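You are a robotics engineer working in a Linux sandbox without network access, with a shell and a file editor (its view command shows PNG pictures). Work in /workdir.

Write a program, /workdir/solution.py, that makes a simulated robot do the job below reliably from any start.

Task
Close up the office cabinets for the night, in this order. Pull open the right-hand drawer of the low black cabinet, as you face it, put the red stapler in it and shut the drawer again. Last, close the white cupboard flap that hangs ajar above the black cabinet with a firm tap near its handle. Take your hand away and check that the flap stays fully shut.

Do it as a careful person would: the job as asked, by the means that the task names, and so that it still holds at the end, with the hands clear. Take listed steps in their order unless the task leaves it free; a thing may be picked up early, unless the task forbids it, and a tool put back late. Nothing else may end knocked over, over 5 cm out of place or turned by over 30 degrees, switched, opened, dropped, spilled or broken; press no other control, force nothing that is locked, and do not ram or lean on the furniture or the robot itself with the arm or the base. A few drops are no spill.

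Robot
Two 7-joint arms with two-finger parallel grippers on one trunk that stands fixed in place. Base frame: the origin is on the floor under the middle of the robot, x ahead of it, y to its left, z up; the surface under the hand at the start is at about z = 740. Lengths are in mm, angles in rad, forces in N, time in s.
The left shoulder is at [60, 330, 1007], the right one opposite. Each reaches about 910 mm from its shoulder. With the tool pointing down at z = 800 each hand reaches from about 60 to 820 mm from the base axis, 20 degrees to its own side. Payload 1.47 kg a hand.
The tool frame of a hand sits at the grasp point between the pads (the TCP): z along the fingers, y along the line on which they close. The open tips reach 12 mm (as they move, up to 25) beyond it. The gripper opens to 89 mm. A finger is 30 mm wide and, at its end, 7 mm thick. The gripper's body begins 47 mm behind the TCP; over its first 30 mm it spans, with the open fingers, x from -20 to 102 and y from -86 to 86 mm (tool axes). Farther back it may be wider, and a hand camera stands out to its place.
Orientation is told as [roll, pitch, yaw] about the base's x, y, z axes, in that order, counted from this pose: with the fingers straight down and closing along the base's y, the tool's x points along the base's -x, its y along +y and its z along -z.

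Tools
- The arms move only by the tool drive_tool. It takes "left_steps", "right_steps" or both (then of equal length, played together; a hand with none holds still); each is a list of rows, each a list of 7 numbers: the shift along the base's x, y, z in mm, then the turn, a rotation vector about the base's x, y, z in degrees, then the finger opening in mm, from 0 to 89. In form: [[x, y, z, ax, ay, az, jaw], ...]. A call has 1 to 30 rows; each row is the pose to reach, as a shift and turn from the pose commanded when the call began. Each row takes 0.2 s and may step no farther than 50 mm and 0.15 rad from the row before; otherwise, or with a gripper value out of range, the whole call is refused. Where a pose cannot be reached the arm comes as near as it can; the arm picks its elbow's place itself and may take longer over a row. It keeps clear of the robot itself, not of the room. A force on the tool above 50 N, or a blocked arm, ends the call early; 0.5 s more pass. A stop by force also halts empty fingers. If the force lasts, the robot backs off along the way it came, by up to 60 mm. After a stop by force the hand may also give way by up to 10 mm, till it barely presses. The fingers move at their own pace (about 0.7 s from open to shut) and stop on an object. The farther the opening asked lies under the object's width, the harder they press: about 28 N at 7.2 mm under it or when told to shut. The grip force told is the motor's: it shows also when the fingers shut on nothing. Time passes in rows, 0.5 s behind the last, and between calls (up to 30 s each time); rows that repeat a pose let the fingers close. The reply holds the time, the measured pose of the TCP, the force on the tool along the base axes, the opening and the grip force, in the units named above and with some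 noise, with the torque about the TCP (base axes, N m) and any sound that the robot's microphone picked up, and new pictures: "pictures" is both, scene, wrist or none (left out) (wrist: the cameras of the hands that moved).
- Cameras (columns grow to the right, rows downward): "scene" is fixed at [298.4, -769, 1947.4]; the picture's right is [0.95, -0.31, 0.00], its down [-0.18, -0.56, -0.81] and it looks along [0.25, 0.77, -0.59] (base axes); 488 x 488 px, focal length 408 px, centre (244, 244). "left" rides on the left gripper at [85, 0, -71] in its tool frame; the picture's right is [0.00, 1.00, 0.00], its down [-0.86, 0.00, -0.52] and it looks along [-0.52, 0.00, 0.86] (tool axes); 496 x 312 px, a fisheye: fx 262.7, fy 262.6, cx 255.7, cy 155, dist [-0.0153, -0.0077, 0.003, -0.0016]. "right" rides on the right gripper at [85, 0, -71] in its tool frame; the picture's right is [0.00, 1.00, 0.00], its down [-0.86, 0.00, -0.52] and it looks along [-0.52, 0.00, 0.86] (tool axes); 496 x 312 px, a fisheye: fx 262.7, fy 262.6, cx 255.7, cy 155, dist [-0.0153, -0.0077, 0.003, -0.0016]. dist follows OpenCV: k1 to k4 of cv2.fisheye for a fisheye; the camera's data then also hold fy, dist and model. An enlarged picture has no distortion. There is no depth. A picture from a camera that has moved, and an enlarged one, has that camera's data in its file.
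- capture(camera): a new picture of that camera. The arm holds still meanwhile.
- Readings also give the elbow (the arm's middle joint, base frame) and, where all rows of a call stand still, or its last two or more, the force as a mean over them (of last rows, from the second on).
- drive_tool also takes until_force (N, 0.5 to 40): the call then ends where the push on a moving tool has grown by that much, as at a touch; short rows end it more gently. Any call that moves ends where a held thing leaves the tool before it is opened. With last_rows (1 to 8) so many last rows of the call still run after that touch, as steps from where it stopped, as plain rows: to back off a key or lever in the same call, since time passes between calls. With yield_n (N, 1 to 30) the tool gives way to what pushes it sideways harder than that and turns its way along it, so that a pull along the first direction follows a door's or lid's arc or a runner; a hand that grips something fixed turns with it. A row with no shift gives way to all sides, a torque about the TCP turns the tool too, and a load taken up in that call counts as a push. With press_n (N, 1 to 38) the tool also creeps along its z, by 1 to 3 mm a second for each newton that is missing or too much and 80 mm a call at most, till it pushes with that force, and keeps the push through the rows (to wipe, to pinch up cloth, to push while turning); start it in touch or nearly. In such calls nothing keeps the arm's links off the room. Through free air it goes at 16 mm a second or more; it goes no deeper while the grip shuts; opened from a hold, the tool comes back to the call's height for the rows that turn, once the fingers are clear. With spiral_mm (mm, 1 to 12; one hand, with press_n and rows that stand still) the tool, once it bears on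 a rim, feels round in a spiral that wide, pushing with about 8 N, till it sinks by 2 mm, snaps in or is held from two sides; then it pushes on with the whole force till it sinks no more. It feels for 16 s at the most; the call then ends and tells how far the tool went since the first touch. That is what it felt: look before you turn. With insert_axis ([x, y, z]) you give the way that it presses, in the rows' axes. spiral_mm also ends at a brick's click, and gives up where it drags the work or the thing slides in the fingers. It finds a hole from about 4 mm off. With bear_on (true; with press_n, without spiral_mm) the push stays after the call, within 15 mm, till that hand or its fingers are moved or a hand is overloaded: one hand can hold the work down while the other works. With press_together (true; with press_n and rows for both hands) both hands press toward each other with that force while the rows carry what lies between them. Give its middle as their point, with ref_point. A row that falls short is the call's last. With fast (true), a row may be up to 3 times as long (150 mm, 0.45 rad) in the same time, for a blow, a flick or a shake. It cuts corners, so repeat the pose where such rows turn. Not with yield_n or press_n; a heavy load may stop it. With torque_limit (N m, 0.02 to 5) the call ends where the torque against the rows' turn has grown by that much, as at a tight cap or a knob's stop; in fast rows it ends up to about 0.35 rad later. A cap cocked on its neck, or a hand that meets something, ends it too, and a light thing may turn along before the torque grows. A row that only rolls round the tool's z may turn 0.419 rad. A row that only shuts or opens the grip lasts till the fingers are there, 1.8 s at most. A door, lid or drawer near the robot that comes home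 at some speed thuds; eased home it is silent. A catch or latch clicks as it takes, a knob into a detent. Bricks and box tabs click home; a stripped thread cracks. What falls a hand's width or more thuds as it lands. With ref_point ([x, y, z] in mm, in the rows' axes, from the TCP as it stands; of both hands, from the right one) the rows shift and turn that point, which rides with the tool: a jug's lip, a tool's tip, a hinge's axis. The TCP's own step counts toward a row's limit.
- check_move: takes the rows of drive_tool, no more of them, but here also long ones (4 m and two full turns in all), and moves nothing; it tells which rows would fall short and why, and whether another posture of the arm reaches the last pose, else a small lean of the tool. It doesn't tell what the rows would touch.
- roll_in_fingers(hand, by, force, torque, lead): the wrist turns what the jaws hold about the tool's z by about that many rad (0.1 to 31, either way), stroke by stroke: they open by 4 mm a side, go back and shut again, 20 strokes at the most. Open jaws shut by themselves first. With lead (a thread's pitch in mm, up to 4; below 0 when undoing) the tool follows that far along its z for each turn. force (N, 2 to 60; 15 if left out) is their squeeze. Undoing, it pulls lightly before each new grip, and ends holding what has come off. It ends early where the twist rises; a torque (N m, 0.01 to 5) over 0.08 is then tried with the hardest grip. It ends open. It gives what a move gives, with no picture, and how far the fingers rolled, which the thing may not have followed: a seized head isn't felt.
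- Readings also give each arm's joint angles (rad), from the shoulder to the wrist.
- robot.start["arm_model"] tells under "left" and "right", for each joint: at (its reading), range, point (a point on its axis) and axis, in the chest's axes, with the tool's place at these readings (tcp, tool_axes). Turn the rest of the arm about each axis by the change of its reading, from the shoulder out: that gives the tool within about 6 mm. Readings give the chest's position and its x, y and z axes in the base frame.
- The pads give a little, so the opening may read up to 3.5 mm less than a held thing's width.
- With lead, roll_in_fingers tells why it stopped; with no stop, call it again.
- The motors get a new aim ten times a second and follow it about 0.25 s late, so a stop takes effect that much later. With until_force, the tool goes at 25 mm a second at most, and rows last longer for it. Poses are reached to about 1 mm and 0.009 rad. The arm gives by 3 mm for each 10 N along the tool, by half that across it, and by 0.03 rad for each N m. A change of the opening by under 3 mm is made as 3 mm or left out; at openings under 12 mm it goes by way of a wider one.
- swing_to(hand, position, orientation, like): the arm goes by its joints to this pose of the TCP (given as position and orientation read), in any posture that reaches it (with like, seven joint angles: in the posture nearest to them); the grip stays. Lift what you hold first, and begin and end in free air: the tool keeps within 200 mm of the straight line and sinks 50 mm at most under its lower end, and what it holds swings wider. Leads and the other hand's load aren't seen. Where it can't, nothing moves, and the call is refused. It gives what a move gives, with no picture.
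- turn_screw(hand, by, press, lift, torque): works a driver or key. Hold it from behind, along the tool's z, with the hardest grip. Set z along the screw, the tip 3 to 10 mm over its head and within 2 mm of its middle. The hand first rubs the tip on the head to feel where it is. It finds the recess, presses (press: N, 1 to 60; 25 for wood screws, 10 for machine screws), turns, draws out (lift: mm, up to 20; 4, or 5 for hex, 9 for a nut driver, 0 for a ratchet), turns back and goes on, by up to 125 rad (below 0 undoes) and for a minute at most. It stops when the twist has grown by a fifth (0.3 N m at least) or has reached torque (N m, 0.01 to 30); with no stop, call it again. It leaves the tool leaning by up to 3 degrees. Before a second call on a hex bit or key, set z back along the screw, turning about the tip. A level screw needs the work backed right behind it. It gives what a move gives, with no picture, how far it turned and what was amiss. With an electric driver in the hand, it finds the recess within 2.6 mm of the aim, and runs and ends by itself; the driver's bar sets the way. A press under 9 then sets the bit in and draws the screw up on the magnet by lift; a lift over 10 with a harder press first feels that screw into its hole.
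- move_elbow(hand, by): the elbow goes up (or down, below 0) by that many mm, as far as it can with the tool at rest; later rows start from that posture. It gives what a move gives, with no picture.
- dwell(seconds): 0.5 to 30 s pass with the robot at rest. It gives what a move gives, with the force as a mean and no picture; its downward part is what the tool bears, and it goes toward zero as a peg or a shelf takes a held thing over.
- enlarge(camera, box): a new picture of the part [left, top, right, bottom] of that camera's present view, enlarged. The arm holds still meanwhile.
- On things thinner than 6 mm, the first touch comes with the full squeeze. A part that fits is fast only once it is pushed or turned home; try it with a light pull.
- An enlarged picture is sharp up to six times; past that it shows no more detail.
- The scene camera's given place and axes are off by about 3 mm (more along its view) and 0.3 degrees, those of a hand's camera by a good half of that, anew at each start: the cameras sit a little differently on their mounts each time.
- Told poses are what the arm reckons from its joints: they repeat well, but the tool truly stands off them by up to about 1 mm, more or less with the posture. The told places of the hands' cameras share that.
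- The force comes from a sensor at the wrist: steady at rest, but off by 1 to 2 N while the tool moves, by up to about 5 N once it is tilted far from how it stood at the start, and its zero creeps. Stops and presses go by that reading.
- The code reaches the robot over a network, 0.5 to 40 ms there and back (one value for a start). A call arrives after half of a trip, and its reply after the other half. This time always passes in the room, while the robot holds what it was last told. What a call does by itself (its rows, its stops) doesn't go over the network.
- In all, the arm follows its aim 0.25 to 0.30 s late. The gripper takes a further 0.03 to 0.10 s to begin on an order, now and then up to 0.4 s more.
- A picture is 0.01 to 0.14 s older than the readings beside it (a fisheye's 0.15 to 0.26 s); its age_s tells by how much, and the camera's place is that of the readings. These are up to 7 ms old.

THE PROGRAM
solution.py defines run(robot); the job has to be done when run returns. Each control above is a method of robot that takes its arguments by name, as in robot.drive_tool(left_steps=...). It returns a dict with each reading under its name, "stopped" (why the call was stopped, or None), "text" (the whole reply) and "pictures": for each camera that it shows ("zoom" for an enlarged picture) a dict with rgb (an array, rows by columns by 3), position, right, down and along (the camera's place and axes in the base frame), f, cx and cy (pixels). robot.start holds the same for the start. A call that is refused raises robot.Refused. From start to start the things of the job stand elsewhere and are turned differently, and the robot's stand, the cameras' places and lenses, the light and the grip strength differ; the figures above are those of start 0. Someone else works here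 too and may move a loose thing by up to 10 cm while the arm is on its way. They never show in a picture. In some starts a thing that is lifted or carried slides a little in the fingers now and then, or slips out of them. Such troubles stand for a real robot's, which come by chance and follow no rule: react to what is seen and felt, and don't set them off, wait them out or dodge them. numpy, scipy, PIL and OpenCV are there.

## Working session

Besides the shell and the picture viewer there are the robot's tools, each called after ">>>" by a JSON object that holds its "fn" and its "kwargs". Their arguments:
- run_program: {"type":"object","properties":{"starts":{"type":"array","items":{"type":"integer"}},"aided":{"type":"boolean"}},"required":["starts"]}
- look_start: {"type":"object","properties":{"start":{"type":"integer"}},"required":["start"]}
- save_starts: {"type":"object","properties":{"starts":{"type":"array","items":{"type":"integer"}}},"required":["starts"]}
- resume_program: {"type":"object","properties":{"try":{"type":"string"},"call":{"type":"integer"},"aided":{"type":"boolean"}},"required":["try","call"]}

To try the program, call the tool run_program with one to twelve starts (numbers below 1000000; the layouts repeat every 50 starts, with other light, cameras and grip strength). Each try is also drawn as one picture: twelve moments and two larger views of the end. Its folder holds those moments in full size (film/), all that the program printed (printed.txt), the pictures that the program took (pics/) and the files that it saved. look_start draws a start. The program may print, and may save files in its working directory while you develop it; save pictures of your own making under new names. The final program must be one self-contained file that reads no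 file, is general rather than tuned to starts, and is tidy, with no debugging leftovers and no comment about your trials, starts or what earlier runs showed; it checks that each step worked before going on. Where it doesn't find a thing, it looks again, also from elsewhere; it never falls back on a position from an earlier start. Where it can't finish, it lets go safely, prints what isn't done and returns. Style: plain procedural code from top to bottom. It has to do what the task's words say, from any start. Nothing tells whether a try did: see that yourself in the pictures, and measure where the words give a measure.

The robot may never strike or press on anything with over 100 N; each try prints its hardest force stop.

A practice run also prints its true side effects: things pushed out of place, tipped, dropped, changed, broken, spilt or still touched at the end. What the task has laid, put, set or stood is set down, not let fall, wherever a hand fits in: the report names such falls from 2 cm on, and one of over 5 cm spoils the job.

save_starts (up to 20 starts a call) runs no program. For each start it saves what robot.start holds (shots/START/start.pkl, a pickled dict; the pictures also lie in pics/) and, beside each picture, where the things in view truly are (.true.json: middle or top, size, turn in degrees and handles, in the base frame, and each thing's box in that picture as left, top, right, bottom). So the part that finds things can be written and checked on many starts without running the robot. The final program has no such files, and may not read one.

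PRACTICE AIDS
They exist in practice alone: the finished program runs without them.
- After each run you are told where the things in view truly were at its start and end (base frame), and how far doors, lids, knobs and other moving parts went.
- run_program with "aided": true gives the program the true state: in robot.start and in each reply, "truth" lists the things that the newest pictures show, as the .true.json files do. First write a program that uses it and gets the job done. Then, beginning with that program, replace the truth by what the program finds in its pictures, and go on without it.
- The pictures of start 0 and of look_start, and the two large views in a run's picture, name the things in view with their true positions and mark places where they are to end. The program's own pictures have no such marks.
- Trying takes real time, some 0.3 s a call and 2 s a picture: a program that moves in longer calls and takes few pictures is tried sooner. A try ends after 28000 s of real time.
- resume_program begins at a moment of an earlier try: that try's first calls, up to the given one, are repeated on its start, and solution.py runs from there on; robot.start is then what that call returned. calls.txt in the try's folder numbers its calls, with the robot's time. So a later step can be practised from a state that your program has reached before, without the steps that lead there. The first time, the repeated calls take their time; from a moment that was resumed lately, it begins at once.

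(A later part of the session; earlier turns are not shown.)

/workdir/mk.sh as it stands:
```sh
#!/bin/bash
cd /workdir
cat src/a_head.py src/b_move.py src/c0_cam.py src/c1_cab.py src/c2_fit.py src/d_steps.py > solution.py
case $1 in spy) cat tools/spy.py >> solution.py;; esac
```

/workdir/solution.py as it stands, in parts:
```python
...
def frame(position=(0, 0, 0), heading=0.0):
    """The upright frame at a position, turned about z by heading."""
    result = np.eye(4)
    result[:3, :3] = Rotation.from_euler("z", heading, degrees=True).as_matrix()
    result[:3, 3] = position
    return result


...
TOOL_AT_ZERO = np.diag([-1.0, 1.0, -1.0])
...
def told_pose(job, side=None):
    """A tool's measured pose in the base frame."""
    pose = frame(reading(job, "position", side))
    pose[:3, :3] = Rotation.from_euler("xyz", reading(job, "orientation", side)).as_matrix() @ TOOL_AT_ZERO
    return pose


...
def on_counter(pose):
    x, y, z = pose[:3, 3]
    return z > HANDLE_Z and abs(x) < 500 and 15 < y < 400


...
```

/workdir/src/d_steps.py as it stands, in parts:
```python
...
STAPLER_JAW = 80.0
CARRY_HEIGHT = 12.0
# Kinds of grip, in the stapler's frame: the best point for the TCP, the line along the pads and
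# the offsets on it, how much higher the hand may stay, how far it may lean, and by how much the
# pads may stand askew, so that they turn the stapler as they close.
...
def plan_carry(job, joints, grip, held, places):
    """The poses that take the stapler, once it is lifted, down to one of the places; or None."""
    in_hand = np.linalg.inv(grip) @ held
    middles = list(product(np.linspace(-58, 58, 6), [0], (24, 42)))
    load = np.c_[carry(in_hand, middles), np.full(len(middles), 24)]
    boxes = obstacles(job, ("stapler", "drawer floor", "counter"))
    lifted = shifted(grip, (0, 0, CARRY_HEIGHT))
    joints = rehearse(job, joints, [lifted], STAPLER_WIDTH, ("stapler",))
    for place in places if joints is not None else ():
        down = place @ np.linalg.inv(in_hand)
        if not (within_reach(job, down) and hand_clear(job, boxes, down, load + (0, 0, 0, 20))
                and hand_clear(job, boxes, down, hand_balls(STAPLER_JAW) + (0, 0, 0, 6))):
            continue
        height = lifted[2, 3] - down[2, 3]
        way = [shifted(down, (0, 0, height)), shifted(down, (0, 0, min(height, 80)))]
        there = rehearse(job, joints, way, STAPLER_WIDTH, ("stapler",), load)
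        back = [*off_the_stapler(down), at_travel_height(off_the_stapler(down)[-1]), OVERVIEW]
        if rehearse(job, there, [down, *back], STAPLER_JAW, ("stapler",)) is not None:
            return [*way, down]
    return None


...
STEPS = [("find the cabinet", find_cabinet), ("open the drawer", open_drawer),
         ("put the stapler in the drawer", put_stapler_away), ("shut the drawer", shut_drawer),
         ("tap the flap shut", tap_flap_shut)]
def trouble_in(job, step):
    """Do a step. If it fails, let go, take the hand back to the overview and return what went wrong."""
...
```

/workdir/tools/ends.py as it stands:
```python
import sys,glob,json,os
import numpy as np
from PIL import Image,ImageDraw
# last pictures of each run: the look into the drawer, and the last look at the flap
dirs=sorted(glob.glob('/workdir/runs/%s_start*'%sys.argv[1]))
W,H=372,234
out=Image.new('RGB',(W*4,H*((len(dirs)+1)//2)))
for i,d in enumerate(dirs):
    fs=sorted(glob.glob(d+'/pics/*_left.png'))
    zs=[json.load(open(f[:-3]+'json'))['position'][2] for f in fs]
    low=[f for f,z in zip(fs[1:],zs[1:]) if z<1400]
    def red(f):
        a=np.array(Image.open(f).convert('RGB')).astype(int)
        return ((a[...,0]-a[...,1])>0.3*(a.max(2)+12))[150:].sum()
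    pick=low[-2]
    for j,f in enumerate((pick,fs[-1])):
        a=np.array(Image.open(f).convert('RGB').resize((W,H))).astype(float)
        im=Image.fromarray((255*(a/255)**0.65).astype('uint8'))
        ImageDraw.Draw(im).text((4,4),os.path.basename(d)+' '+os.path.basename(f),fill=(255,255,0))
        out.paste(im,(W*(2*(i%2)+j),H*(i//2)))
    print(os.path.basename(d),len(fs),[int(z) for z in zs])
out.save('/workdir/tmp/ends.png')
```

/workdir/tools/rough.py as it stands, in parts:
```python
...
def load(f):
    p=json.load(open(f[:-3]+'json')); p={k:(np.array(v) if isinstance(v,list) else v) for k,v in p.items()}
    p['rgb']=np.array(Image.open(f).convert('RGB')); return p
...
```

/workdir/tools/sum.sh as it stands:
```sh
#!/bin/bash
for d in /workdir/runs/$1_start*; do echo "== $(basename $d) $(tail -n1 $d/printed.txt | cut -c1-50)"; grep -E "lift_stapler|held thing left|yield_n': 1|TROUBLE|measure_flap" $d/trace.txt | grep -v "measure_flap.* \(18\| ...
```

```bash
cd /workdir && sed -n 12,120p runs/095_start807/trace.txt | sed 's/; handle.*//' | cut -c1-200 | sed 's/ T \[[^]]*\]//; s/ q \[[^]]*\]//'
```

```text
measure_drawer #1  295.9 TRUE stapler [ 48.  91. 955.] h113 r0 tilt 0
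   play l t43 n6 [ -90.  -99. 1190.] miss 1 F [ 0.7 -0.  -0.2] w 88.9   
   play l t44 n1 [ -90. -100. 1190.] miss 1 F [ 0.6 -0.1 -0.1] w 88.9   
stapler_seen #2 True [ 47.  89. 955.] h113 r0 TRUE stapler [ 48.  91. 955.] h113 r0 tilt 0
find_stapler #2  ('[ 47.  89. 955.] h113 r0', 'punch', '[-167.  165.  955.] h19 r0') TRUE stapler [ 48.  91. 955.] h113 r0 tilt 0
   play l t50 n14 [ -19.   85. 1086.] miss 1 F [ 0.4  0.8 -0.2] w 80.1   
stapler_stayed #3 True [ 46.  90. 955.] h112 r0 TRUE stapler [ 48.  91. 955.] h113 r0 tilt 0
   play l t54 n2 [   7.   87. 1040.] miss 1 F [ 0.4  0.5 -0.1] w 80.1 {'until_force': 4}  
stapler_stayed #4 True [ 46.  90. 955.] h112 r0 TRUE stapler [ 48.  91. 955.] h113 r0 tilt 0
   play l t58 n2 [  39.   90. 1008.] miss 0 F [0.1 0.7 0. ] w 80.1 {'until_force': 4}  
stapler_stayed #5 True [ 44.  89. 955.] h113 r0 TRUE stapler [ 48.  91. 955.] h113 r0 tilt 0
   play l t60 n3 [  39.   90. 1008.] miss 1 F [ 0.1  0.9 -0.2] w 38.0   
stapler_stayed #6 True [ 49.  92. 955.] h112 r0 TRUE stapler [ 49.  93. 955.] h113 r0 tilt 3
   play l t62 n1 [  39.   90. 1023.] miss 3 F [0.2 0.4 0.6] w 36.9   
lift_stapler #7 False (0.0, 19.8, 'lean44 pitch43 h54') TRUE stapler [ 90. 103. 954.] h107 r0 tilt 91
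   play l t65 n3 [  39.   91. 1021.] miss 0 F [ 0.1  0.4 -0.2] w 79.6   
   play l t67 n3 [ -19.   88. 1099.] miss 1 F [0.5 0.8 0.4] w 79.6   
   play l t70 n14 [ -91. -100. 1190.] miss 1 F [ 0.3 -0.1 -0.2] w 88.9   
   play l t71 n1 [ -89. -100. 1189.] miss 2 F [ 0.6 -0.  -0.1] w 88.9   
stapler_seen #8 True [ 79. 102. 974.] h104 r90 TRUE stapler [ 90. 103. 954.] h107 r0 tilt 91
find_stapler #8  ('[ 79. 102. 974.] h104 r90', 'punch', '[-168.  165.  955.] h20 r0') TRUE stapler [ 90. 103. 954.] h107 r0 tilt 91
   play l t75 n4 [ -20.   -0. 1141.] miss 1 F [ 0.6  0.2 -0.1] w 88.9   
stapler_seen #9 True [ 78.  99. 974.] h105 r90 TRUE stapler [ 90. 103. 954.] h107 r0 tilt 91
   play l t79 n2 [  50.    0. 1139.] miss 1 F [ 0.4 -0.1 -0.3] w 88.9   
stapler_seen #10 True [ 78.  92. 974.] h-59 r-90 TRUE stapler [ 90. 103. 954.] h107 r0 tilt 91
   play l t87 n26 [-540.  -58. 1230.] miss 1 F [ 0.4 -0.1  0. ] w 88.9   
   play r t92 n18 [ -90.  -99. 1190.] miss 1 F [1.2 1.1 1.4] w 88.9   
   swing r t93 [ -90.  -98. 1184.] asked [ 0.08  0.04  0.56  1.79 -1.04  0.65  1.26]  
   swing r t94 [ -90. -100. 1190.] asked [ 0.63  0.02 -0.01  1.79 -1.01  0.64  1.25]  
   play r t95 n1 [ -90. -100. 1189.] miss 1 F [1.3 1.1 1.4] w 88.9   
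stapler_seen #11 True [ 84. 106. 974.] h104 r90 TRUE stapler [ 90. 103. 954.] h107 r0 tilt 91
find_stapler #11  ('[ 84. 106. 974.] h104 r90', 'punch', '[-167.  167.  955.] h19 r0') TRUE stapler [ 90. 103. 954.] h107 r0 tilt 91
   play r t100 n7 [ 104.    3. 1065.] miss 2 F [1.2 1.2 2.1] w 80.1   
stapler_stayed #12 True [ 77. 101. 974.] h106 r90 TRUE stapler [ 90. 103. 954.] h107 r0 tilt 91
   play r t103 n2 [ 107.   26. 1019.] miss 0 F [1.2 0.3 2. ] w 80.1 {'until_force': 4}  
stapler_stayed #13 True [ 77. 100. 974.] h107 r90 TRUE stapler [ 90. 103. 954.] h107 r0 tilt 91
   play r t106 n2 [113.  60. 992.] miss 0 F [1.7 0.6 1.5] w 80.1 {'until_force': 4}  
stapler_stayed #14 True [ 75. 100. 974.] h106 r90 TRUE stapler [ 90. 103. 954.] h107 r0 tilt 91
   play r t109 n3 [115.  59. 997.] miss 6 F [ 2.2 -2.2  6.4] w 46.3   ['heard: thud']
stapler_stayed #15 True [ 76. 107. 974.] h103 r90 TRUE stapler [ 99. 111. 955.] h112 r0 tilt 91
   play r t112 n1 [ 113.   60. 1003.] miss 6 F [1.2 0.2 0.3] w 43.2   
lift_stapler #16 False (43.2, 26.9, 'lean18 pitch38 h36') TRUE stapler [101. 114. 954.] h107 r0 tilt 85
   play r t114 n18 [ 113.   59. 1001.] miss 174 F [2.1 0.8 1.9] w 43.2 {'until_force': 4} stopped in row 2 (right hand): the force on the t
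   play r t116 n3 [ 113.   60. 1001.] miss 1 F [1.3 0.6 2. ] w 80.3   
   play r t117 n4 [ 101.   -2. 1072.] miss 0 F [1.5 0.8 2.1] w 80.3   
   play r t119 n7 [ -90. -100. 1190.] miss 1 F [1.1 0.7 1.4] w 88.9   
   swing r t120 [ -90. -100. 1190.] asked [ 0.63  0.02 -0.01  1.79 -1.01  0.64  1.25]  
   play r t121 n1 [ -90.  -99. 1190.] miss 1 F [1.4 1.  1.5] w 88.9   
stapler_seen #17 True [ 99. 117. 974.] h101 r90 TRUE stapler [105. 114. 954.] h103 r0 tilt 91
find_stapler #17  ('[ 99. 117. 974.] h101 r90', 'punch', '[-166.  166.  955.] h19 r0') TRUE stapler [105. 114. 954.] h103 r0 tilt 91
   play r t125 n4 [ -20.   -0. 1141.] miss 1 F [1.3 1.  1.6] w 88.9   
stapler_seen #18 True [ 97. 115. 974.] h101 r90 TRUE stapler [105. 114. 954.] h103 r0 tilt 91
   play r t129 n2 [  48.    1. 1140.] miss 2 F [1.6 1.  1.6] w 88.9   
stapler_seen #19 True [ 97. 106. 974.] h-63 r-90 TRUE stapler [105. 114. 954.] h103 r0 tilt 91
   play r t134 n3 [  51.    0. 1140.] miss 2 F [1.5 1.1 1.8] w 80.1   
   play r t135 n3 [   1.  -49. 1203.] miss 1 F [0.7 0.8 2.1] w 80.1   
   play r t136 n3 [ -91. -101. 1189.] miss 1 F [1.1 1.1 1.7] w 88.9   
   swing r t138 [ -90. -100. 1190.] asked [ 0.63  0.02 -0.01  1.79 -1.01  0.64  1.25]  
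   play r t142 n18 [  -1. -739. 1229.] miss 1 F [ 0.2 -0.1 -0.1] w 88.9   
   play l t148 n26 [ -90. -100. 1190.] miss 0 F [ 0.4  0.1 -0.2] w 88.9   
   play l t149 n1 [ -90. -100. 1189.] miss 1 F [ 0.8  0.2 -0.2] w 88.9   
stapler_seen #20 True [ 95. 114. 974.] h100 r90 TRUE stapler [105. 114. 954.] h103 r0 tilt 91
find_stapler #20  ('[ 95. 114. 974.] h100 r90', 'punch', '[-168.  164.  955.] h20 r0') TRUE stapler [105. 114. 954.] h103 r0 tilt 91
   play l t153 n4 [ -19.   -1. 1141.] miss 2 F [ 0.4  0.1 -0.3] w 88.9   
stapler_seen #21 True [ 93. 112. 974.] h101 r90 TRUE stapler [105. 114. 954.] h103 r0 tilt 91
   play l t156 n2 [  50.   -0. 1139.] miss 1 F [ 0.6  0.1 -0.4] w 88.9   
stapler_seen #22 True [ 94. 103. 974.] h-63 r-90 TRUE stapler [105. 114. 954.] h103 r0 tilt 91
   play l t165 n26 [-541.  -57. 1229.] miss 1 F [-0.1  0.1 -0.1] w 88.9   
   play r t169 n18 [ -91. -100. 1190.] miss 1 F [1.4 0.8 1.6] w 88.9   
   swing r t170 [ -90.  -99. 1190.] asked [ 0.63  0.02 -0.01  1.79 -1.01  0.64  1.25]  
   play r t171 n1 [ -90. -101. 1190.] miss 1 F [1.6 0.8 1.8] w 88.9   
stapler_seen #23 True [ 99. 117. 974.] h101 r90 TRUE stapler [105. 114. 954.] h103 r0 tilt 91
find_stapler #23  ('[ 99. 117. 974.] h101 r90', 'punch', '[-167.  167.  955.] h19 r0') TRUE stapler [105. 114. 954.] h103 r0 tilt 91
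   play r t176 n4 [ -21.   -0. 1141.] miss 1 F [1.1 0.5 1.7] w 88.9   
stapler_seen #24 True [ 98. 115. 974.] h102 r90 TRUE stapler [105. 114. 954.] h103 r0 tilt 91
   play r t180 n2 [  50.    0. 1139.] miss 1 F [1.5 0.2 1.5] w 88.9   
stapler_seen #25 True [ 94. 113. 974.] h102 r90 TRUE stapler [105. 114. 954.] h103 r0 tilt 91
   play r t184 n3 [  50.    0. 1139.] miss 0 F [1.5 0.3 1.7] w 80.1   
   play r t186 n4 [   1.  -49. 1202.] miss 0 F [1.5 0.8 1.8] w 80.1   
   play r t188 n3 [ -88. -101. 1190.] miss 2 F [0.9 0.8 1.6] w 88.9   
   swing r t190 [ -90. -101. 1191.] asked [ 0.63  0.02 -0.01  1.79 -1.01  0.64  1.25]  
```

```bash
cd /workdir && cp -r src tmp/src_bak11 && python3 - <<'E'
p='src/d_steps.py'; s=open(p).read()
s=s.replace("""CARRY_HEIGHT = 12.0
""","""CARRY_HEIGHT = 12.0
LIFT_IN_DRAWER = 40.0
""")
s=s.replace("""        height = lifted[2, 3] - down[2, 3]
        way = [""","""        height = max(lifted[2, 3] - down[2, 3], 0 if on_counter(place) else LIFT_IN_DRAWER)
        way = [""")
open(p,'w').write(s)
E
cat > tools/res813.py <<'E'

def _run(robot):
    job=SimpleNamespace(robot=robot,now=robot.start,arms=pickle.load(open('/workdir/tmp/arms.pkl','rb')),side='left',jaw=80.,postures={},failed_holds=[],slipped=True,cabinet=frame((435,526,0),0),drawer_out=298.,flap_angle=20.,stapler=None,punch=None)
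    job.rests={'right':told_pose(job,'right'),'left':frame((327.2,330.2,1229.4))}; job.rests['left'][:3,:3]=TOOL_AT_ZERO
    for name,step in STEPS[2:]: print(name,trouble_in(job,step))
E
./mk.sh spy && cat tools/res813.py >> solution.py && tail -30 tools/spy.py
```

```text
    log('   swing',job.side[0],'t%.0f'%job.now['t'],hand(job)[:3,3].round(),'asked',q.round(2),'q',joints_now(job).round(2),job.now['stopped'] or '',_extra(job.now))
def look(job):
    job.now = job.robot.dwell(seconds=0.5)
    r=job.robot.capture(camera=job.side); pic=r["pictures"][job.side]
    DATA.append(dict(tag='look',pic=pic,truth=r.get('truth',[]),cabinet=job.cabinet,out=job.drawer_out,side=job.side,stapler=job.stapler,now={k:v for k,v in job.now.items() if k not in('pictures','arm_model')}))
    return pic
def _P(p): return None if p is None else '%s h%.0f r%.0f'%(p[:3,3].round(),heading_of(p),np.degrees(np.arctan2(p[2,1],p[2,2])))
def _true(job):
    T={t['name']:t for t in DATA[-1]['truth']} if DATA else {}
    o=[]
    if 'stapler' in T: t=T['stapler']; o.append('stapler '+_P(np.linalg.inv(job.cabinet)@frame(t['centre'][:2]+[t['foot_top_z'][0]],t['yaw']))+' tilt %d'%t['tilt'])
    if 'right base drawer' in T: t=T['right base drawer']; o.append('handle %s out %.1f'%(carry(np.linalg.inv(job.cabinet),t['handles'][0]).round(),t['now']))
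    if 'right cupboard flap' in T: o.append('flap %.1f'%T['right cupboard flap']['now'])
    return 'TRUE '+'; '.join(o) if o else ''
def _wrap(name,what):
    f=globals()[name]
    def g(job,*a,**k):
        try: r=f(job,*a,**k)
        except Trouble as e: log(name,'TROUBLE',e); raise
        if DATA and name!='plan_carry' and DATA[-1]['tag']=='look': DATA[-1]['tag']=name
        if what: log(name,'#%d'%(len(DATA)-1),r if isinstance(r,(bool,float,np.bool_)) else '',what(job),_true(job))
        return r
    globals()[name]=g
_wrap('find_cabinet',lambda j:_P(j.cabinet)); _wrap('measure_drawer',lambda j:'%.1f'%j.drawer_out); _wrap('measure_flap',lambda j:j.flap_angle)
_wrap('find_stapler',lambda j:(_P(j.stapler),'punch',_P(j.punch))); _wrap('stapler_stayed',lambda j:_P(j.stapler)); _wrap('joint_width',lambda j:''); _wrap('stapler_seen',lambda j:_P(j.stapler)); _wrap('lift_stapler',lambda j:(reading(j,'grip_width'),reading(j,'gripper_force'),'lean%.0f pitch%.0f h%.0f'%(np.degrees(np.arcsin(abs(hand(j)[2,1]))),np.degrees(np.arcsin(-hand(j)[2,2])),hand(j)[2,3]-967)))
STEPS[0]=(STEPS[0][0],find_cabinet)
_run=run
def run(robot):
    try: _run(robot)
    finally: pickle.dump(DATA,open('data.pkl','wb'))
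```

>>> {"fn": "resume_program", "kwargs": {"try": "095_start813", "call": 62, "aided": true}}

```text
start 813: the program ran to its end; ended at 175 s after 47 calls; force stops 0; side effects: stapler was dropped, not set down; stapler was let fall 14 cm into its place; picture: runs/096_start813/film.png
truly, at the start (base frame, mm): right base drawer middle [438.0, 734.0, 841.0], slid to 0.0 (shut 0.0, open 374.0); stapler middle [438.0, 740.0, 971.0], turned -2.0 degrees; right cupboard flap middle [234.0, 688.0, 1580.0], turned to 20.0 degrees (shut 0.0, open 85.0); hole punch lever middle [274.0, 680.0, 1013.0], turned to -0.0 degrees (shut 0.0, open 16.0)
truly, at the end (base frame, mm): right base drawer middle [438.0, 734.0, 841.0], slid to 0.0 (shut 0.0, open 374.0); right cupboard flap middle [234.0, 759.0, 1571.0], turned to 0.0 degrees (shut 0.0, open 85.0)
truly, parts that move: right base drawer slides from 0 (shut) to 374 (open) mm: 0 at the start, 0 to 298.5 on the way, 0 at the end; right cupboard flap turns from 0 (shut) to 85 (open) degrees: 20 at the start, 0 to 20 on the way, 0 at the end; hole punch lever turns from 0 (shut) to 16 (open) degrees: -0 at the start, -0 to -0 on the way, -0 at the end; stapler arm turns from 0 (shut) to 9 (open) degrees: -0 at the start, -0 to 0.5 on the way, -0 at the end; middle base drawer slides from 0 (shut) to 374 (open) mm: 0 at the start, 0 to 0 on the way, 0 at the end; right base door turns from 0 (shut) to 100 (open) degrees: 0 at the start, 0 to 0 on the way, 0 at the end
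put the stapler in the drawer None
shut the drawer None
tap the flap shut None
```

```bash
cd /workdir && cat runs/096_start813/trace.txt | sed 's/; handle.*//' | cut -c1-200 | sed 's/ T \[[^]]*\]//; s/ q \[[^]]*\]//' | head -32
```

```text
   play l t101 n6 [ -90.  -99. 1190.] miss 1 F [ 0.1  0.5 -0.5] w 88.9   
   play l t102 n1 [ -90. -100. 1190.] miss 0 F [-0.4  0.4 -0.3] w 88.9   
stapler_seen #0 True [ -4. -89. 812.] h34 r0 TRUE stapler [ -1. -88. 812.] h35 r0 tilt 0
find_stapler #0  ('[ -4. -89. 812.] h34 r0', 'punch', '[-166.  163.  955.] h20 r0') TRUE stapler [ -1. -88. 812.] h35 r0 tilt 0
   play l t106 n8 [  2. -85. 942.] miss 1 F [-0.4 -0.4 -0.9] w 79.6   
stapler_stayed #1 True [ -2. -89. 812.] h34 r0 TRUE stapler [ -1. -88. 812.] h35 r0 tilt 0
   play l t110 n2 [  7. -82. 884.] miss 1 F [-0.2 -0.1 -0.4] w 79.6 {'until_force': 4}  
stapler_stayed #2 True [ -2. -88. 812.] h34 r0 TRUE stapler [ -1. -88. 812.] h35 r0 tilt 0
   play l t113 n2 [ 10. -80. 840.] miss 0 F [ 0.  -0.1 -0.4] w 79.6 {'until_force': 4}  
stapler_stayed #3 True [ -2. -88. 812.] h34 r0 TRUE stapler [ -1. -88. 812.] h35 r0 tilt 0
   play l t116 n3 [ 10. -80. 840.] miss 0 F [-0.1  0.1 -0.5] w 37.8   
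stapler_stayed #4 True [ -2. -88. 812.] h34 r0 TRUE stapler [ -1. -88. 812.] h35 r0 tilt 0
   play l t118 n1 [ 10. -81. 852.] miss 1 F [-0.3 -0.5 -2.3] w 37.8   
lift_stapler #5 True (37.8, 27.1, 'lean1 pitch85 h-115') TRUE stapler [ -1. -89. 824.] h35 r0 tilt 0
   play l t120 n3 [ 12. -98. 880.] miss 0 F [ 0.   0.  -2.8] w 37.8   
   play l t122 n6 [ 12. -97. 840.] miss 13 F [-0.3 -0.3 -2.6] w 37.8 {'until_force': 4} stopped in row 6 (left hand): the force on the tool
   play l t124 n3 [ 13. -97. 841.] miss 1 F [-0.3 -0.1 -0.4] w 79.6   
   play l t125 n4 [   6. -101.  943.] miss 1 F [-0.3  0.  -0.7] w 79.6   
   play l t127 n8 [ -90. -100. 1190.] miss 0 F [-0.4  0.3 -0.5] w 88.5   
   play l t128 n1 [ -89. -100. 1190.] miss 1 F [-0.6  0.1 -0.4] w 88.5   
stapler_seen #6 True [  -2. -106.  812.] h34 r0 TRUE stapler [   1. -105.  812.] h35 r0 tilt 0
find_stapler #6  ('[  -2. -106.  812.] h34 r0', 'punch', '[-166.  163.  955.] h19 r0') TRUE stapler [   1. -105.  812.] h35 r0 tilt 0
   play l t130 n1 [ -90. -100. 1190.] miss 0 F [-0.3 -0.1 -0.2] w 88.5   
   play l t135 n11 [ -79. -349.  887.] miss 0 F [-0.9  0.4  0. ] w 37.4   
   play l t137 n2 [ -72. -305.  862.] miss 1 F [-0.4  0.2  0.3] w 37.4 {'until_force': 8}  
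   play l t139 n3 [ -70. -305.  863.] miss 2 F [1.3 1.7 2.8] w 10.9 {'yield_n': 4}  
   play l t152 n21 [-71.  -6. 863.] miss 15 F [-0.3 -0.6  0.1] w 10.5 {'until_force': 16} stopped in row 21 (left hand): the force on the t
   play l t153 n3 [-71.  -6. 862.] miss 1 F [-0.7  0.   0.2] w 37.4   
   play l t155 n7 [-138.  -44. 1049.] miss 1 F [-0.4  0.3 -0.2] w 37.4   
   play l t158 n10 [ -89. -100. 1191.] miss 2 F [-0.6  0.3 -0.7] w 88.9   
measure_drawer #7  0.7 TRUE stapler [  1. 193. 812.] h35 r0 tilt 0
   play l t160 n1 [ -90. -100. 1190.] miss 0 F [-0.4  0.  -0.2] w 88.9   
```

```bash
cd /workdir && cp tmp/src_bak11/d_steps.py src/d_steps.py && diff -r src tmp/src_bak11 && ./mk.sh && wc -l solution.py && awk 'length>120{print FILENAME": "FNR}' solution.py; python3 -m pyflakes solution.py 2>&1 | head; python3 - <<'E'
import ast,re,collections
s=open('/workdir/solution.py').read(); t=ast.parse(s)
names=[]
for n in t.body:
    if isinstance(n,(ast.FunctionDef,ast.ClassDef)): names.append(n.name)
    elif isinstance(n,ast.Assign): names+= [x.id for x in n.targets if isinstance(x,ast.Name)]
    elif isinstance(n,(ast.Import,ast.ImportFrom)): names+=[a.asname or a.name for a in n.names]
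print('unused',[n for n in names if len(re.findall(r'\b'+n+r'\b',s))<2])
print('dups',[n for n,c in collections.Counter(names).items() if c>1])
print([l for l in s.splitlines() if re.search(r'open\(|pickle|truth|trial|start \d|debug|TODO',l)])
E
python3 tools/fake.py known 2>&1 | tail -4; cp solution.py tmp/solution_clean_v9.py
```

```text
1246 solution.py
python3.13: No module named pyflakes
unused []
dups []
[]
known 50 of 50 max time 7 grips [ 0 25 25]
```

>>> {"fn": "run_program", "kwargs": {"starts": [1000,1001,1002,1003,1004,1005,1006,1007,1008,1009,1010,1011]}}

```text
start 1000: the program ran to its end; ended at 170 s after 101 calls; force stops 0; side effects: none; picture: runs/097_start1000/film.png
truly, at the start (base frame, mm): right base drawer middle [864.0, 174.0, 841.0], slid to 0.0 (shut 0.0, open 374.0); stapler middle [824.0, 18.0, 971.0], turned 133.0 degrees; right cupboard flap middle [687.0, 285.0, 1580.0], turned to 20.0 degrees (shut 0.0, open 85.0); price list middle [544.0, 375.0, 959.0], turned 39.0 degrees; colour meter middle [442.0, -397.0, 855.0], turned -105.0 degrees; service log middle [283.0, 636.0, 961.0], turned 45.0 degrees; hole punch lever middle [710.0, 252.0, 1013.0], turned to -0.0 degrees (shut 0.0, open 16.0)
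truly, at the end (base frame, mm): right base drawer middle [864.0, 174.0, 841.0], slid to -0.0 (shut 0.0, open 374.0); right cupboard flap middle [737.0, 336.0, 1571.0], turned to 0.0 degrees (shut 0.0, open 85.0); mains cable spool middle [417.0, -785.0, 925.0], turned -135.0 degrees
truly, parts that move: right base drawer slides from 0 (shut) to 374 (open) mm: 0 at the start, 0 to 295.7 on the way, -0 at the end; right cupboard flap turns from 0 (shut) to 85 (open) degrees: 20 at the start, 0 to 20 on the way, 0 at the end; hole punch lever turns from 0 (shut) to 16 (open) degrees: -0 at the start, -0 to -0 on the way, -0 at the end; stapler arm turns from 0 (shut) to 9 (open) degrees: -0 at the start, -0 to 1.2 on the way, -0 at the end; middle base drawer slides from 0 (shut) to 374 (open) mm: 0 at the start, 0 to 0 on the way, 0 at the end; right base door turns from 0 (shut) to 100 (open) degrees: 0 at the start, 0 to 0 on the way, 0 at the end
Done: the stapler is in the shut drawer, and the flap stays shut.

start 1001: the program ran to its end; ended at 135 s after 76 calls; force stops 0; side effects: none; picture: runs/097_start1001/film.png
truly, at the start (base frame, mm): right base drawer middle [899.0, 138.0, 841.0], slid to 0.0 (shut 0.0, open 374.0); stapler middle [831.0, 66.0, 971.0], turned -25.0 degrees; right cupboard flap middle [722.0, 250.0, 1580.0], turned to 20.0 degrees (shut 0.0, open 85.0); price list middle [580.0, 339.0, 959.0], turned 39.0 degrees; service log middle [318.0, 601.0, 961.0], turned 45.0 degrees; colour meter middle [477.0, -432.0, 855.0], turned -105.0 degrees
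truly, at the end (base frame, mm): right base drawer middle [899.0, 138.0, 841.0], slid to -0.0 (shut 0.0, open 374.0); right cupboard flap middle [773.0, 300.0, 1571.0], turned to 0.0 degrees (shut 0.0, open 85.0)
truly, parts that move: right base drawer slides from 0 (shut) to 374 (open) mm: 0 at the start, 0 to 296.3 on the way, -0 at the end; right cupboard flap turns from 0 (shut) to 85 (open) degrees: 20 at the start, 0 to 20 on the way, 0 at the end; stapler arm turns from 0 (shut) to 9 (open) degrees: -0 at the start, -0 to -0 on the way, -0 at the end; hole punch lever turns from 0 (shut) to 16 (open) degrees: -0 at the start, -0 to -0 on the way, -0 at the end; middle base drawer slides from 0 (shut) to 374 (open) mm: 0 at the start, 0 to 0 on the way, 0 at the end; right base door turns from 0 (shut) to 100 (open) degrees: 0 at the start, 0 to 0 on the way, 0 at the end
Done: the stapler is in the shut drawer, and the flap stays shut.

start 1002: the program ran to its end; ended at 147 s after 85 calls; force stops 0; side effects: none; picture: runs/097_start1002/film.png
truly, at the start (base frame, mm): right base drawer middle [864.0, 174.0, 841.0], slid to 0.0 (shut 0.0, open 374.0); stapler middle [850.0, 146.0, 971.0], turned -47.0 degrees; right cupboard flap middle [687.0, 285.0, 1580.0], turned to 20.0 degrees (shut 0.0, open 85.0); price list middle [544.0, 375.0, 959.0], turned 39.0 degrees; colour meter middle [442.0, -397.0, 855.0], turned -105.0 degrees; service log middle [283.0, 636.0, 961.0], turned 45.0 degrees; hole punch lever middle [710.0, 252.0, 1013.0], turned to -0.0 degrees (shut 0.0, open 16.0)
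truly, at the end (base frame, mm): right base drawer middle [864.0, 174.0, 841.0], slid to -0.0 (shut 0.0, open 374.0); right cupboard flap middle [737.0, 336.0, 1571.0], turned to -0.0 degrees (shut 0.0, open 85.0); mains cable spool middle [417.0, -785.0, 925.0], turned -135.0 degrees
truly, parts that move: right base drawer slides from 0 (shut) to 374 (open) mm: 0 at the start, 0 to 296 on the way, -0 at the end; right cupboard flap turns from 0 (shut) to 85 (open) degrees: 20 at the start, -0 to 20 on the way, -0 at the end; hole punch lever turns from 0 (shut) to 16 (open) degrees: -0 at the start, -0 to -0 on the way, -0 at the end; stapler arm turns from 0 (shut) to 9 (open) degrees: -0 at the start, -0 to 3 on the way, -0 at the end; middle base drawer slides from 0 (shut) to 374 (open) mm: 0 at the start, 0 to 0 on the way, 0 at the end; right base door turns from 0 (shut) to 100 (open) degrees: 0 at the start, 0 to 0 on the way, 0 at the end
Done: the stapler is in the shut drawer, and the flap stays shut.

start 1003: the program ran to its end; ended at 124 s after 65 calls; force stops 1, the hardest at 50 N; side effects: none; picture: runs/097_start1003/film.png
truly, at the start (base frame, mm): right base drawer middle [899.0, 138.0, 841.0], slid to 0.0 (shut 0.0, open 374.0); stapler middle [882.0, 43.0, 971.0], turned 168.0 degrees; right cupboard flap middle [722.0, 250.0, 1580.0], turned to 20.0 degrees (shut 0.0, open 85.0); price list middle [580.0, 339.0, 959.0], turned 39.0 degrees; service log middle [318.0, 601.0, 961.0], turned 45.0 degrees; colour meter middle [477.0, -432.0, 855.0], turned -105.0 degrees
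truly, at the end (base frame, mm): right base drawer middle [899.0, 138.0, 841.0], slid to -0.0 (shut 0.0, open 374.0); right cupboard flap middle [773.0, 300.0, 1571.0], turned to 0.0 degrees (shut 0.0, open 85.0)
truly, parts that move: right base drawer slides from 0 (shut) to 374 (open) mm: 0 at the start, 0 to 296 on the way, -0 at the end; right cupboard flap turns from 0 (shut) to 85 (open) degrees: 20 at the start, 0 to 20 on the way, 0 at the end; hole punch lever turns from 0 (shut) to 16 (open) degrees: -0 at the start, -0 to -0 on the way, -0 at the end; stapler arm turns from 0 (shut) to 9 (open) degrees: -0 at the start, -0 to -0 on the way, -0 at the end; middle base drawer slides from 0 (shut) to 374 (open) mm: 0 at the start, 0 to 0 on the way, 0 at the end; right base door turns from 0 (shut) to 100 (open) degrees: 0 at the start, 0 to 0 on the way, 0 at the end
Done: the stapler is in the shut drawer, and the flap stays shut.

start 1004: the program ran to its end; ended at 122 s after 62 calls; force stops 0; side effects: none; picture: runs/097_start1004/film.png
truly, at the start (base frame, mm): right base drawer middle [828.0, 138.0, 841.0], slid to 0.0 (shut 0.0, open 374.0); stapler middle [730.0, 37.0, 971.0], turned -41.0 degrees; right cupboard flap middle [652.0, 250.0, 1580.0], turned to 20.0 degrees (shut 0.0, open 85.0); price list middle [509.0, 339.0, 959.0], turned 39.0 degrees; service log middle [247.0, 601.0, 961.0], turned 45.0 degrees; colour meter middle [407.0, -432.0, 855.0], turned -105.0 degrees; grants binder middle [594.0, 608.0, 1112.0], turned -45.0 degrees; leases binder middle [547.0, 655.0, 1112.0], turned -45.0 degrees; hole punch lever middle [674.0, 217.0, 1013.0], turned to -0.0 degrees (shut 0.0, open 16.0);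 travel binder middle [501.0, 701.0, 1112.0], turned -45.0 degrees; middle base drawer middle [516.0, 451.0, 841.0], slid to 0.0 (shut 0.0, open 374.0)
truly, at the end (base frame, mm): right base drawer middle [828.0, 138.0, 841.0], slid to -0.0 (shut 0.0, open 374.0); right cupboard flap middle [702.0, 300.0, 1571.0], turned to -0.0 degrees (shut 0.0, open 85.0); colour meter middle [407.0, -432.0, 855.0], turned -105.0 degrees; mains cable spool middle [382.0, -820.0, 925.0], turned -135.0 degrees
truly, parts that move: right base drawer slides from 0 (shut) to 374 (open) mm: 0 at the start, 0 to 295.9 on the way, -0 at the end; right cupboard flap turns from 0 (shut) to 85 (open) degrees: 20 at the start, -0 to 20 on the way, -0 at the end; hole punch lever turns from 0 (shut) to 16 (open) degrees: -0 at the start, -0 to -0 on the way, -0 at the end; middle base drawer slides from 0 (shut) to 374 (open) mm: 0 at the start, 0 to 0 on the way, 0 at the end; stapler arm turns from 0 (shut) to 9 (open) degrees: -0 at the start, -0 to 0.4 on the way, -0 at the end; right base door turns from 0 (shut) to 100 (open) degrees: 0 at the start, 0 to 0 on the way, 0 at the end
Done: the stapler is in the shut drawer, and the flap stays shut.

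start 1005: the program ran to its end; ended at 124 s after 64 calls; force stops 0; side effects: none; picture: runs/097_start1005/film.png
truly, at the start (base frame, mm): right base drawer middle [438.0, 734.0, 841.0], slid to 0.0 (shut 0.0, open 374.0); stapler middle [439.0, 661.0, 971.0], turned -11.0 degrees; right cupboard flap middle [234.0, 688.0, 1580.0], turned to 20.0 degrees (shut 0.0, open 85.0); hole punch lever middle [274.0, 680.0, 1013.0], turned to -0.0 degrees (shut 0.0, open 16.0); stapler arm middle [440.0, 661.0, 996.0], turned to -0.0 degrees (shut 0.0, open 9.0)
truly, at the end (base frame, mm): right base drawer middle [438.0, 734.0, 841.0], slid to -0.0 (shut 0.0, open 374.0); right cupboard flap middle [234.0, 759.0, 1571.0], turned to 0.0 degrees (shut 0.0, open 85.0)
truly, parts that move: right base drawer slides from 0 (shut) to 374 (open) mm: 0 at the start, 0 to 297.9 on the way, -0 at the end; right cupboard flap turns from 0 (shut) to 85 (open) degrees: 20 at the start, 0 to 20 on the way, 0 at the end; hole punch lever turns from 0 (shut) to 16 (open) degrees: -0 at the start, -0 to -0 on the way, -0 at the end; stapler arm turns from 0 (shut) to 9 (open) degrees: -0 at the start, -0 to 1.2 on the way, -0 at the end; middle base drawer slides from 0 (shut) to 374 (open) mm: 0 at the start, 0 to 0 on the way, 0 at the end; right base door turns from 0 (shut) to 100 (open) degrees: 0 at the start, 0 to 0 on the way, 0 at the end
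Done: the stapler is in the shut drawer, and the flap stays shut.

start 1006: the program ran to its end; ended at 123 s after 63 calls; force stops 0; side effects: none; picture: runs/097_start1006/film.png
truly, at the start (base frame, mm): right base drawer middle [864.0, 174.0, 841.0], slid to 0.0 (shut 0.0, open 374.0); stapler middle [843.0, 143.0, 971.0], turned 14.0 degrees; right cupboard flap middle [687.0, 285.0, 1580.0], turned to 20.0 degrees (shut 0.0, open 85.0); price list middle [544.0, 375.0, 959.0], turned 39.0 degrees; colour meter middle [442.0, -397.0, 855.0], turned -105.0 degrees; service log middle [283.0, 636.0, 961.0], turned 45.0 degrees; hole punch lever middle [710.0, 252.0, 1013.0], turned to -0.0 degrees (shut 0.0, open 16.0)
truly, at the end (base frame, mm): right base drawer middle [864.0, 174.0, 841.0], slid to 0.0 (shut 0.0, open 374.0); right cupboard flap middle [737.0, 336.0, 1571.0], turned to -0.0 degrees (shut 0.0, open 85.0); mains cable spool middle [417.0, -785.0, 925.0], turned -135.0 degrees
truly, parts that move: right base drawer slides from 0 (shut) to 374 (open) mm: 0 at the start, 0 to 296.9 on the way, 0 at the end; right cupboard flap turns from 0 (shut) to 85 (open) degrees: 20 at the start, -0 to 20 on the way, -0 at the end; hole punch lever turns from 0 (shut) to 16 (open) degrees: -0 at the start, -0 to -0 on the way, -0 at the end; stapler arm turns from 0 (shut) to 9 (open) degrees: -0 at the start, -0 to 0.3 on the way, -0 at the end; middle base drawer slides from 0 (shut) to 374 (open) mm: 0 at the start, 0 to 0 on the way, 0 at the end; right base door turns from 0 (shut) to 100 (open) degrees: 0 at the start, 0 to 0 on the way, 0 at the end
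Done: the stapler is in the shut drawer, and the flap stays shut.

start 1007: the program ran to its end; ended at 159 s after 90 calls; force stops 1, the hardest at 50 N; side effects: none; picture: runs/097_start1007/film.png
truly, at the start (base frame, mm): right base drawer middle [899.0, 138.0, 841.0], slid to 0.0 (shut 0.0, open 374.0); stapler middle [851.0, 21.0, 971.0], turned 68.0 degrees; right cupboard flap middle [722.0, 250.0, 1580.0], turned to 20.0 degrees (shut 0.0, open 85.0); price list middle [580.0, 339.0, 959.0], turned 39.0 degrees; service log middle [318.0, 601.0, 961.0], turned 45.0 degrees; colour meter middle [477.0, -432.0, 855.0], turned -105.0 degrees
truly, at the end (base frame, mm): right base drawer middle [899.0, 138.0, 841.0], slid to 0.0 (shut 0.0, open 374.0); right cupboard flap middle [773.0, 300.0, 1571.0], turned to 0.0 degrees (shut 0.0, open 85.0)
truly, parts that move: right base drawer slides from 0 (shut) to 374 (open) mm: 0 at the start, 0 to 297.7 on the way, 0 at the end; right cupboard flap turns from 0 (shut) to 85 (open) degrees: 20 at the start, 0 to 20 on the way, 0 at the end; stapler arm turns from 0 (shut) to 9 (open) degrees: -0 at the start, -0 to 0.7 on the way, -0 at the end; hole punch lever turns from 0 (shut) to 16 (open) degrees: -0 at the start, -0 to -0 on the way, -0 at the end; middle base drawer slides from 0 (shut) to 374 (open) mm: 0 at the start, 0 to 0 on the way, 0 at the end; right base door turns from 0 (shut) to 100 (open) degrees: 0 at the start, 0 to 0 on the way, 0 at the end
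Done: the stapler is in the shut drawer, and the flap stays shut.

start 1008: the program ran to its end; ended at 122 s after 64 calls; force stops 0; side effects: none; picture: runs/097_start1008/film.png
truly, at the start (base frame, mm): right base drawer middle [864.0, 174.0, 841.0], slid to 0.0 (shut 0.0, open 374.0); stapler middle [822.0, 45.0, 971.0], turned -176.0 degrees; right cupboard flap middle [687.0, 285.0, 1580.0], turned to 20.0 degrees (shut 0.0, open 85.0); price list middle [544.0, 375.0, 959.0], turned 39.0 degrees; colour meter middle [442.0, -397.0, 855.0], turned -105.0 degrees; service log middle [283.0, 636.0, 961.0], turned 45.0 degrees; hole punch lever middle [710.0, 252.0, 1013.0], turned to -0.0 degrees (shut 0.0, open 16.0)
truly, at the end (base frame, mm): right base drawer middle [864.0, 174.0, 841.0], slid to 0.0 (shut 0.0, open 374.0); right cupboard flap middle [737.0, 336.0, 1571.0], turned to -0.0 degrees (shut 0.0, open 85.0); mains cable spool middle [417.0, -785.0, 925.0], turned -135.0 degrees
truly, parts that move: right base drawer slides from 0 (shut) to 374 (open) mm: 0 at the start, 0 to 296.7 on the way, 0 at the end; right cupboard flap turns from 0 (shut) to 85 (open) degrees: 20 at the start, -0 to 20 on the way, -0 at the end; hole punch lever turns from 0 (shut) to 16 (open) degrees: -0 at the start, -0 to -0 on the way, -0 at the end; stapler arm turns from 0 (shut) to 9 (open) degrees: -0 at the start, -0 to -0 on the way, -0 at the end; middle base drawer slides from 0 (shut) to 374 (open) mm: 0 at the start, 0 to 0 on the way, 0 at the end; right base door turns from 0 (shut) to 100 (open) degrees: 0 at the start, 0 to 0 on the way, 0 at the end
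Done: the stapler is in the shut drawer, and the flap stays shut.

start 1009: the program ran to its end; ended at 176 s after 105 calls; force stops 0; side effects: none; picture: runs/097_start1009/film.png
truly, at the start (base frame, mm): right base drawer middle [864.0, 174.0, 841.0], slid to 0.0 (shut 0.0, open 374.0); stapler middle [870.0, 132.0, 971.0], turned 133.0 degrees; right cupboard flap middle [687.0, 285.0, 1580.0], turned to 20.0 degrees (shut 0.0, open 85.0); price list middle [544.0, 375.0, 959.0], turned 39.0 degrees; colour meter middle [442.0, -397.0, 855.0], turned -105.0 degrees; service log middle [283.0, 636.0, 961.0], turned 45.0 degrees; hole punch lever middle [710.0, 252.0, 1013.0], turned to -0.0 degrees (shut 0.0, open 16.0)
truly, at the end (base frame, mm): right base drawer middle [864.0, 174.0, 841.0], slid to 0.0 (shut 0.0, open 374.0); right cupboard flap middle [737.0, 336.0, 1571.0], turned to -0.0 degrees (shut 0.0, open 85.0); mains cable spool middle [417.0, -785.0, 925.0], turned -135.0 degrees
truly, parts that move: right base drawer slides from 0 (shut) to 374 (open) mm: 0 at the start, 0 to 296.6 on the way, 0 at the end; right cupboard flap turns from 0 (shut) to 85 (open) degrees: 20 at the start, -0 to 20 on the way, -0 at the end; hole punch lever turns from 0 (shut) to 16 (open) degrees: -0 at the start, -0 to -0 on the way, -0 at the end; stapler arm turns from 0 (shut) to 9 (open) degrees: -0 at the start, -0 to -0 on the way, -0 at the end; middle base drawer slides from 0 (shut) to 374 (open) mm: 0 at the start, 0 to 0 on the way, 0 at the end; right base door turns from 0 (shut) to 100 (open) degrees: 0 at the start, 0 to 0 on the way, 0 at the end
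Done: the stapler is in the shut drawer, and the flap stays shut.

start 1010: the program ran to its end; ended at 165 s after 94 calls; force stops 0; side effects: none; picture: runs/097_start1010/film.png
truly, at the start (base frame, mm): right base drawer middle [864.0, 174.0, 841.0], slid to 0.0 (shut 0.0, open 374.0); stapler middle [841.0, 83.0, 971.0], turned 91.0 degrees; right cupboard flap middle [687.0, 285.0, 1580.0], turned to 20.0 degrees (shut 0.0, open 85.0); price list middle [544.0, 375.0, 959.0], turned 39.0 degrees; colour meter middle [442.0, -397.0, 855.0], turned -105.0 degrees; service log middle [283.0, 636.0, 961.0], turned 45.0 degrees; hole punch lever middle [710.0, 252.0, 1013.0], turned to -0.0 degrees (shut 0.0, open 16.0)
truly, at the end (base frame, mm): right base drawer middle [864.0, 174.0, 841.0], slid to -0.0 (shut 0.0, open 374.0); right cupboard flap middle [737.0, 336.0, 1571.0], turned to -0.0 degrees (shut 0.0, open 85.0); mains cable spool middle [417.0, -785.0, 925.0], turned -135.0 degrees
truly, parts that move: right base drawer slides from 0 (shut) to 374 (open) mm: 0 at the start, 0 to 296.6 on the way, -0 at the end; right cupboard flap turns from 0 (shut) to 85 (open) degrees: 20 at the start, -0 to 20 on the way, -0 at the end; hole punch lever turns from 0 (shut) to 16 (open) degrees: -0 at the start, -0 to -0 on the way, -0 at the end; stapler arm turns from 0 (shut) to 9 (open) degrees: -0 at the start, -0 to 0.3 on the way, -0 at the end; middle base drawer slides from 0 (shut) to 374 (open) mm: 0 at the start, 0 to 0 on the way, 0 at the end; right base door turns from 0 (shut) to 100 (open) degrees: 0 at the start, 0 to 0 on the way, 0 at the end
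Done: the stapler is in the shut drawer, and the flap stays shut.

start 1011: the program ran to its end; ended at 132 s after 72 calls; force stops 0; side effects: none; picture: runs/097_start1011/film.png
truly, at the start (base frame, mm): right base drawer middle [828.0, 138.0, 841.0], slid to 0.0 (shut 0.0, open 374.0); stapler middle [804.0, 42.0, 971.0], turned 7.0 degrees; right cupboard flap middle [652.0, 250.0, 1580.0], turned to 20.0 degrees (shut 0.0, open 85.0); price list middle [509.0, 339.0, 959.0], turned 39.0 degrees; service log middle [247.0, 601.0, 961.0], turned 45.0 degrees; colour meter middle [407.0, -432.0, 855.0], turned -105.0 degrees; grants binder middle [594.0, 608.0, 1112.0], turned -45.0 degrees; leases binder middle [547.0, 655.0, 1112.0], turned -45.0 degrees; hole punch lever middle [674.0, 217.0, 1013.0], turned to -0.0 degrees (shut 0.0, open 16.0); travel binder middle [501.0, 701.0, 1112.0], turned -45.0 degrees; middle base drawer middle [516.0, 451.0, 841.0], slid to 0.0 (shut 0.0, open 374.0)
truly, at the end (base frame, mm): right base drawer middle [828.0, 138.0, 841.0], slid to 0.0 (shut 0.0, open 374.0); right cupboard flap middle [702.0, 300.0, 1571.0], turned to 0.0 degrees (shut 0.0, open 85.0); colour meter middle [407.0, -432.0, 855.0], turned -105.0 degrees; mains cable spool middle [382.0, -820.0, 925.0], turned -135.0 degrees
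truly, parts that move: right base drawer slides from 0 (shut) to 374 (open) mm: 0 at the start, 0 to 297.4 on the way, 0 at the end; right cupboard flap turns from 0 (shut) to 85 (open) degrees: 20 at the start, 0 to 20 on the way, 0 at the end; hole punch lever turns from 0 (shut) to 16 (open) degrees: -0 at the start, -0 to -0 on the way, -0 at the end; middle base drawer slides from 0 (shut) to 374 (open) mm: 0 at the start, 0 to 0 on the way, 0 at the end; stapler arm turns from 0 (shut) to 9 (open) degrees: -0 at the start, -0 to 1.8 on the way, -0 at the end; right base door turns from 0 (shut) to 100 (open) degrees: 0 at the start, 0 to 0 on the way, 0 at the end
Done: the stapler is in the shut drawer, and the flap stays shut.
```

```bash
cd /workdir && python3 tools/ends.py 097 && grep -L "^Done" runs/097_*/printed.txt; grep -l slipped runs/097_*/printed.txt
```

```text
097_start1000 23 [1299, 1298, 1299, 1298, 1180, 1127, 1180, 1298, 1177, 1131, 1100, 1101, 1112, 1298, 1177, 1120, 1077, 1078, 1089, 1298, 1299, 1574, 1574]
097_start1001 17 [1299, 1298, 1298, 1299, 1187, 1136, 1188, 1298, 1182, 1128, 1089, 1089, 1101, 1298, 1298, 1573, 1574]
097_start1002 19 [1300, 1299, 1298, 1299, 1189, 1139, 1102, 1102, 1113, 1299, 1182, 1129, 1089, 1090, 1101, 1298, 1298, 1574, 1574]
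097_start1003 13 [1299, 1298, 1298, 1298, 1176, 1129, 1099, 1100, 1113, 1297, 1298, 1574, 1573]
097_start1004 13 [1299, 1298, 1298, 1298, 1177, 1121, 1078, 1079, 1091, 1298, 1298, 1574, 1574]
097_start1005 13 [1299, 1298, 1298, 1299, 1177, 1121, 1078, 1077, 1090, 1298, 1298, 1574, 1574]
097_start1006 13 [1299, 1297, 1298, 1297, 1189, 1135, 1100, 1100, 1113, 1298, 1298, 1574, 1574]
097_start1007 20 [1299, 1298, 1298, 1299, 1152, 1107, 1075, 1075, 1088, 1298, 1258, 1184, 1127, 1084, 1084, 1095, 1297, 1299, 1575, 1574]
097_start1008 13 [1299, 1298, 1298, 1298, 1179, 1128, 1092, 1093, 1104, 1297, 1298, 1573, 1574]
097_start1009 25 [1299, 1298, 1298, 1298, 1190, 1142, 1190, 1151, 1103, 1151, 1159, 1111, 1080, 1080, 1093, 1298, 1177, 1121, 1078, 1078, 1089, 1298, 1298, 1574, 1574]
097_start1010 21 [1299, 1298, 1298, 1298, 1188, 1186, 1183, 1132, 1095, 1097, 1107, 1297, 1178, 1121, 1077, 1077, 1089, 1298, 1299, 1575, 1574]
097_start1011 16 [1299, 1298, 1298, 1299, 1187, 1138, 1185, 1187, 1136, 1100, 1100, 1113, 1298, 1298, 1575, 1575]
```

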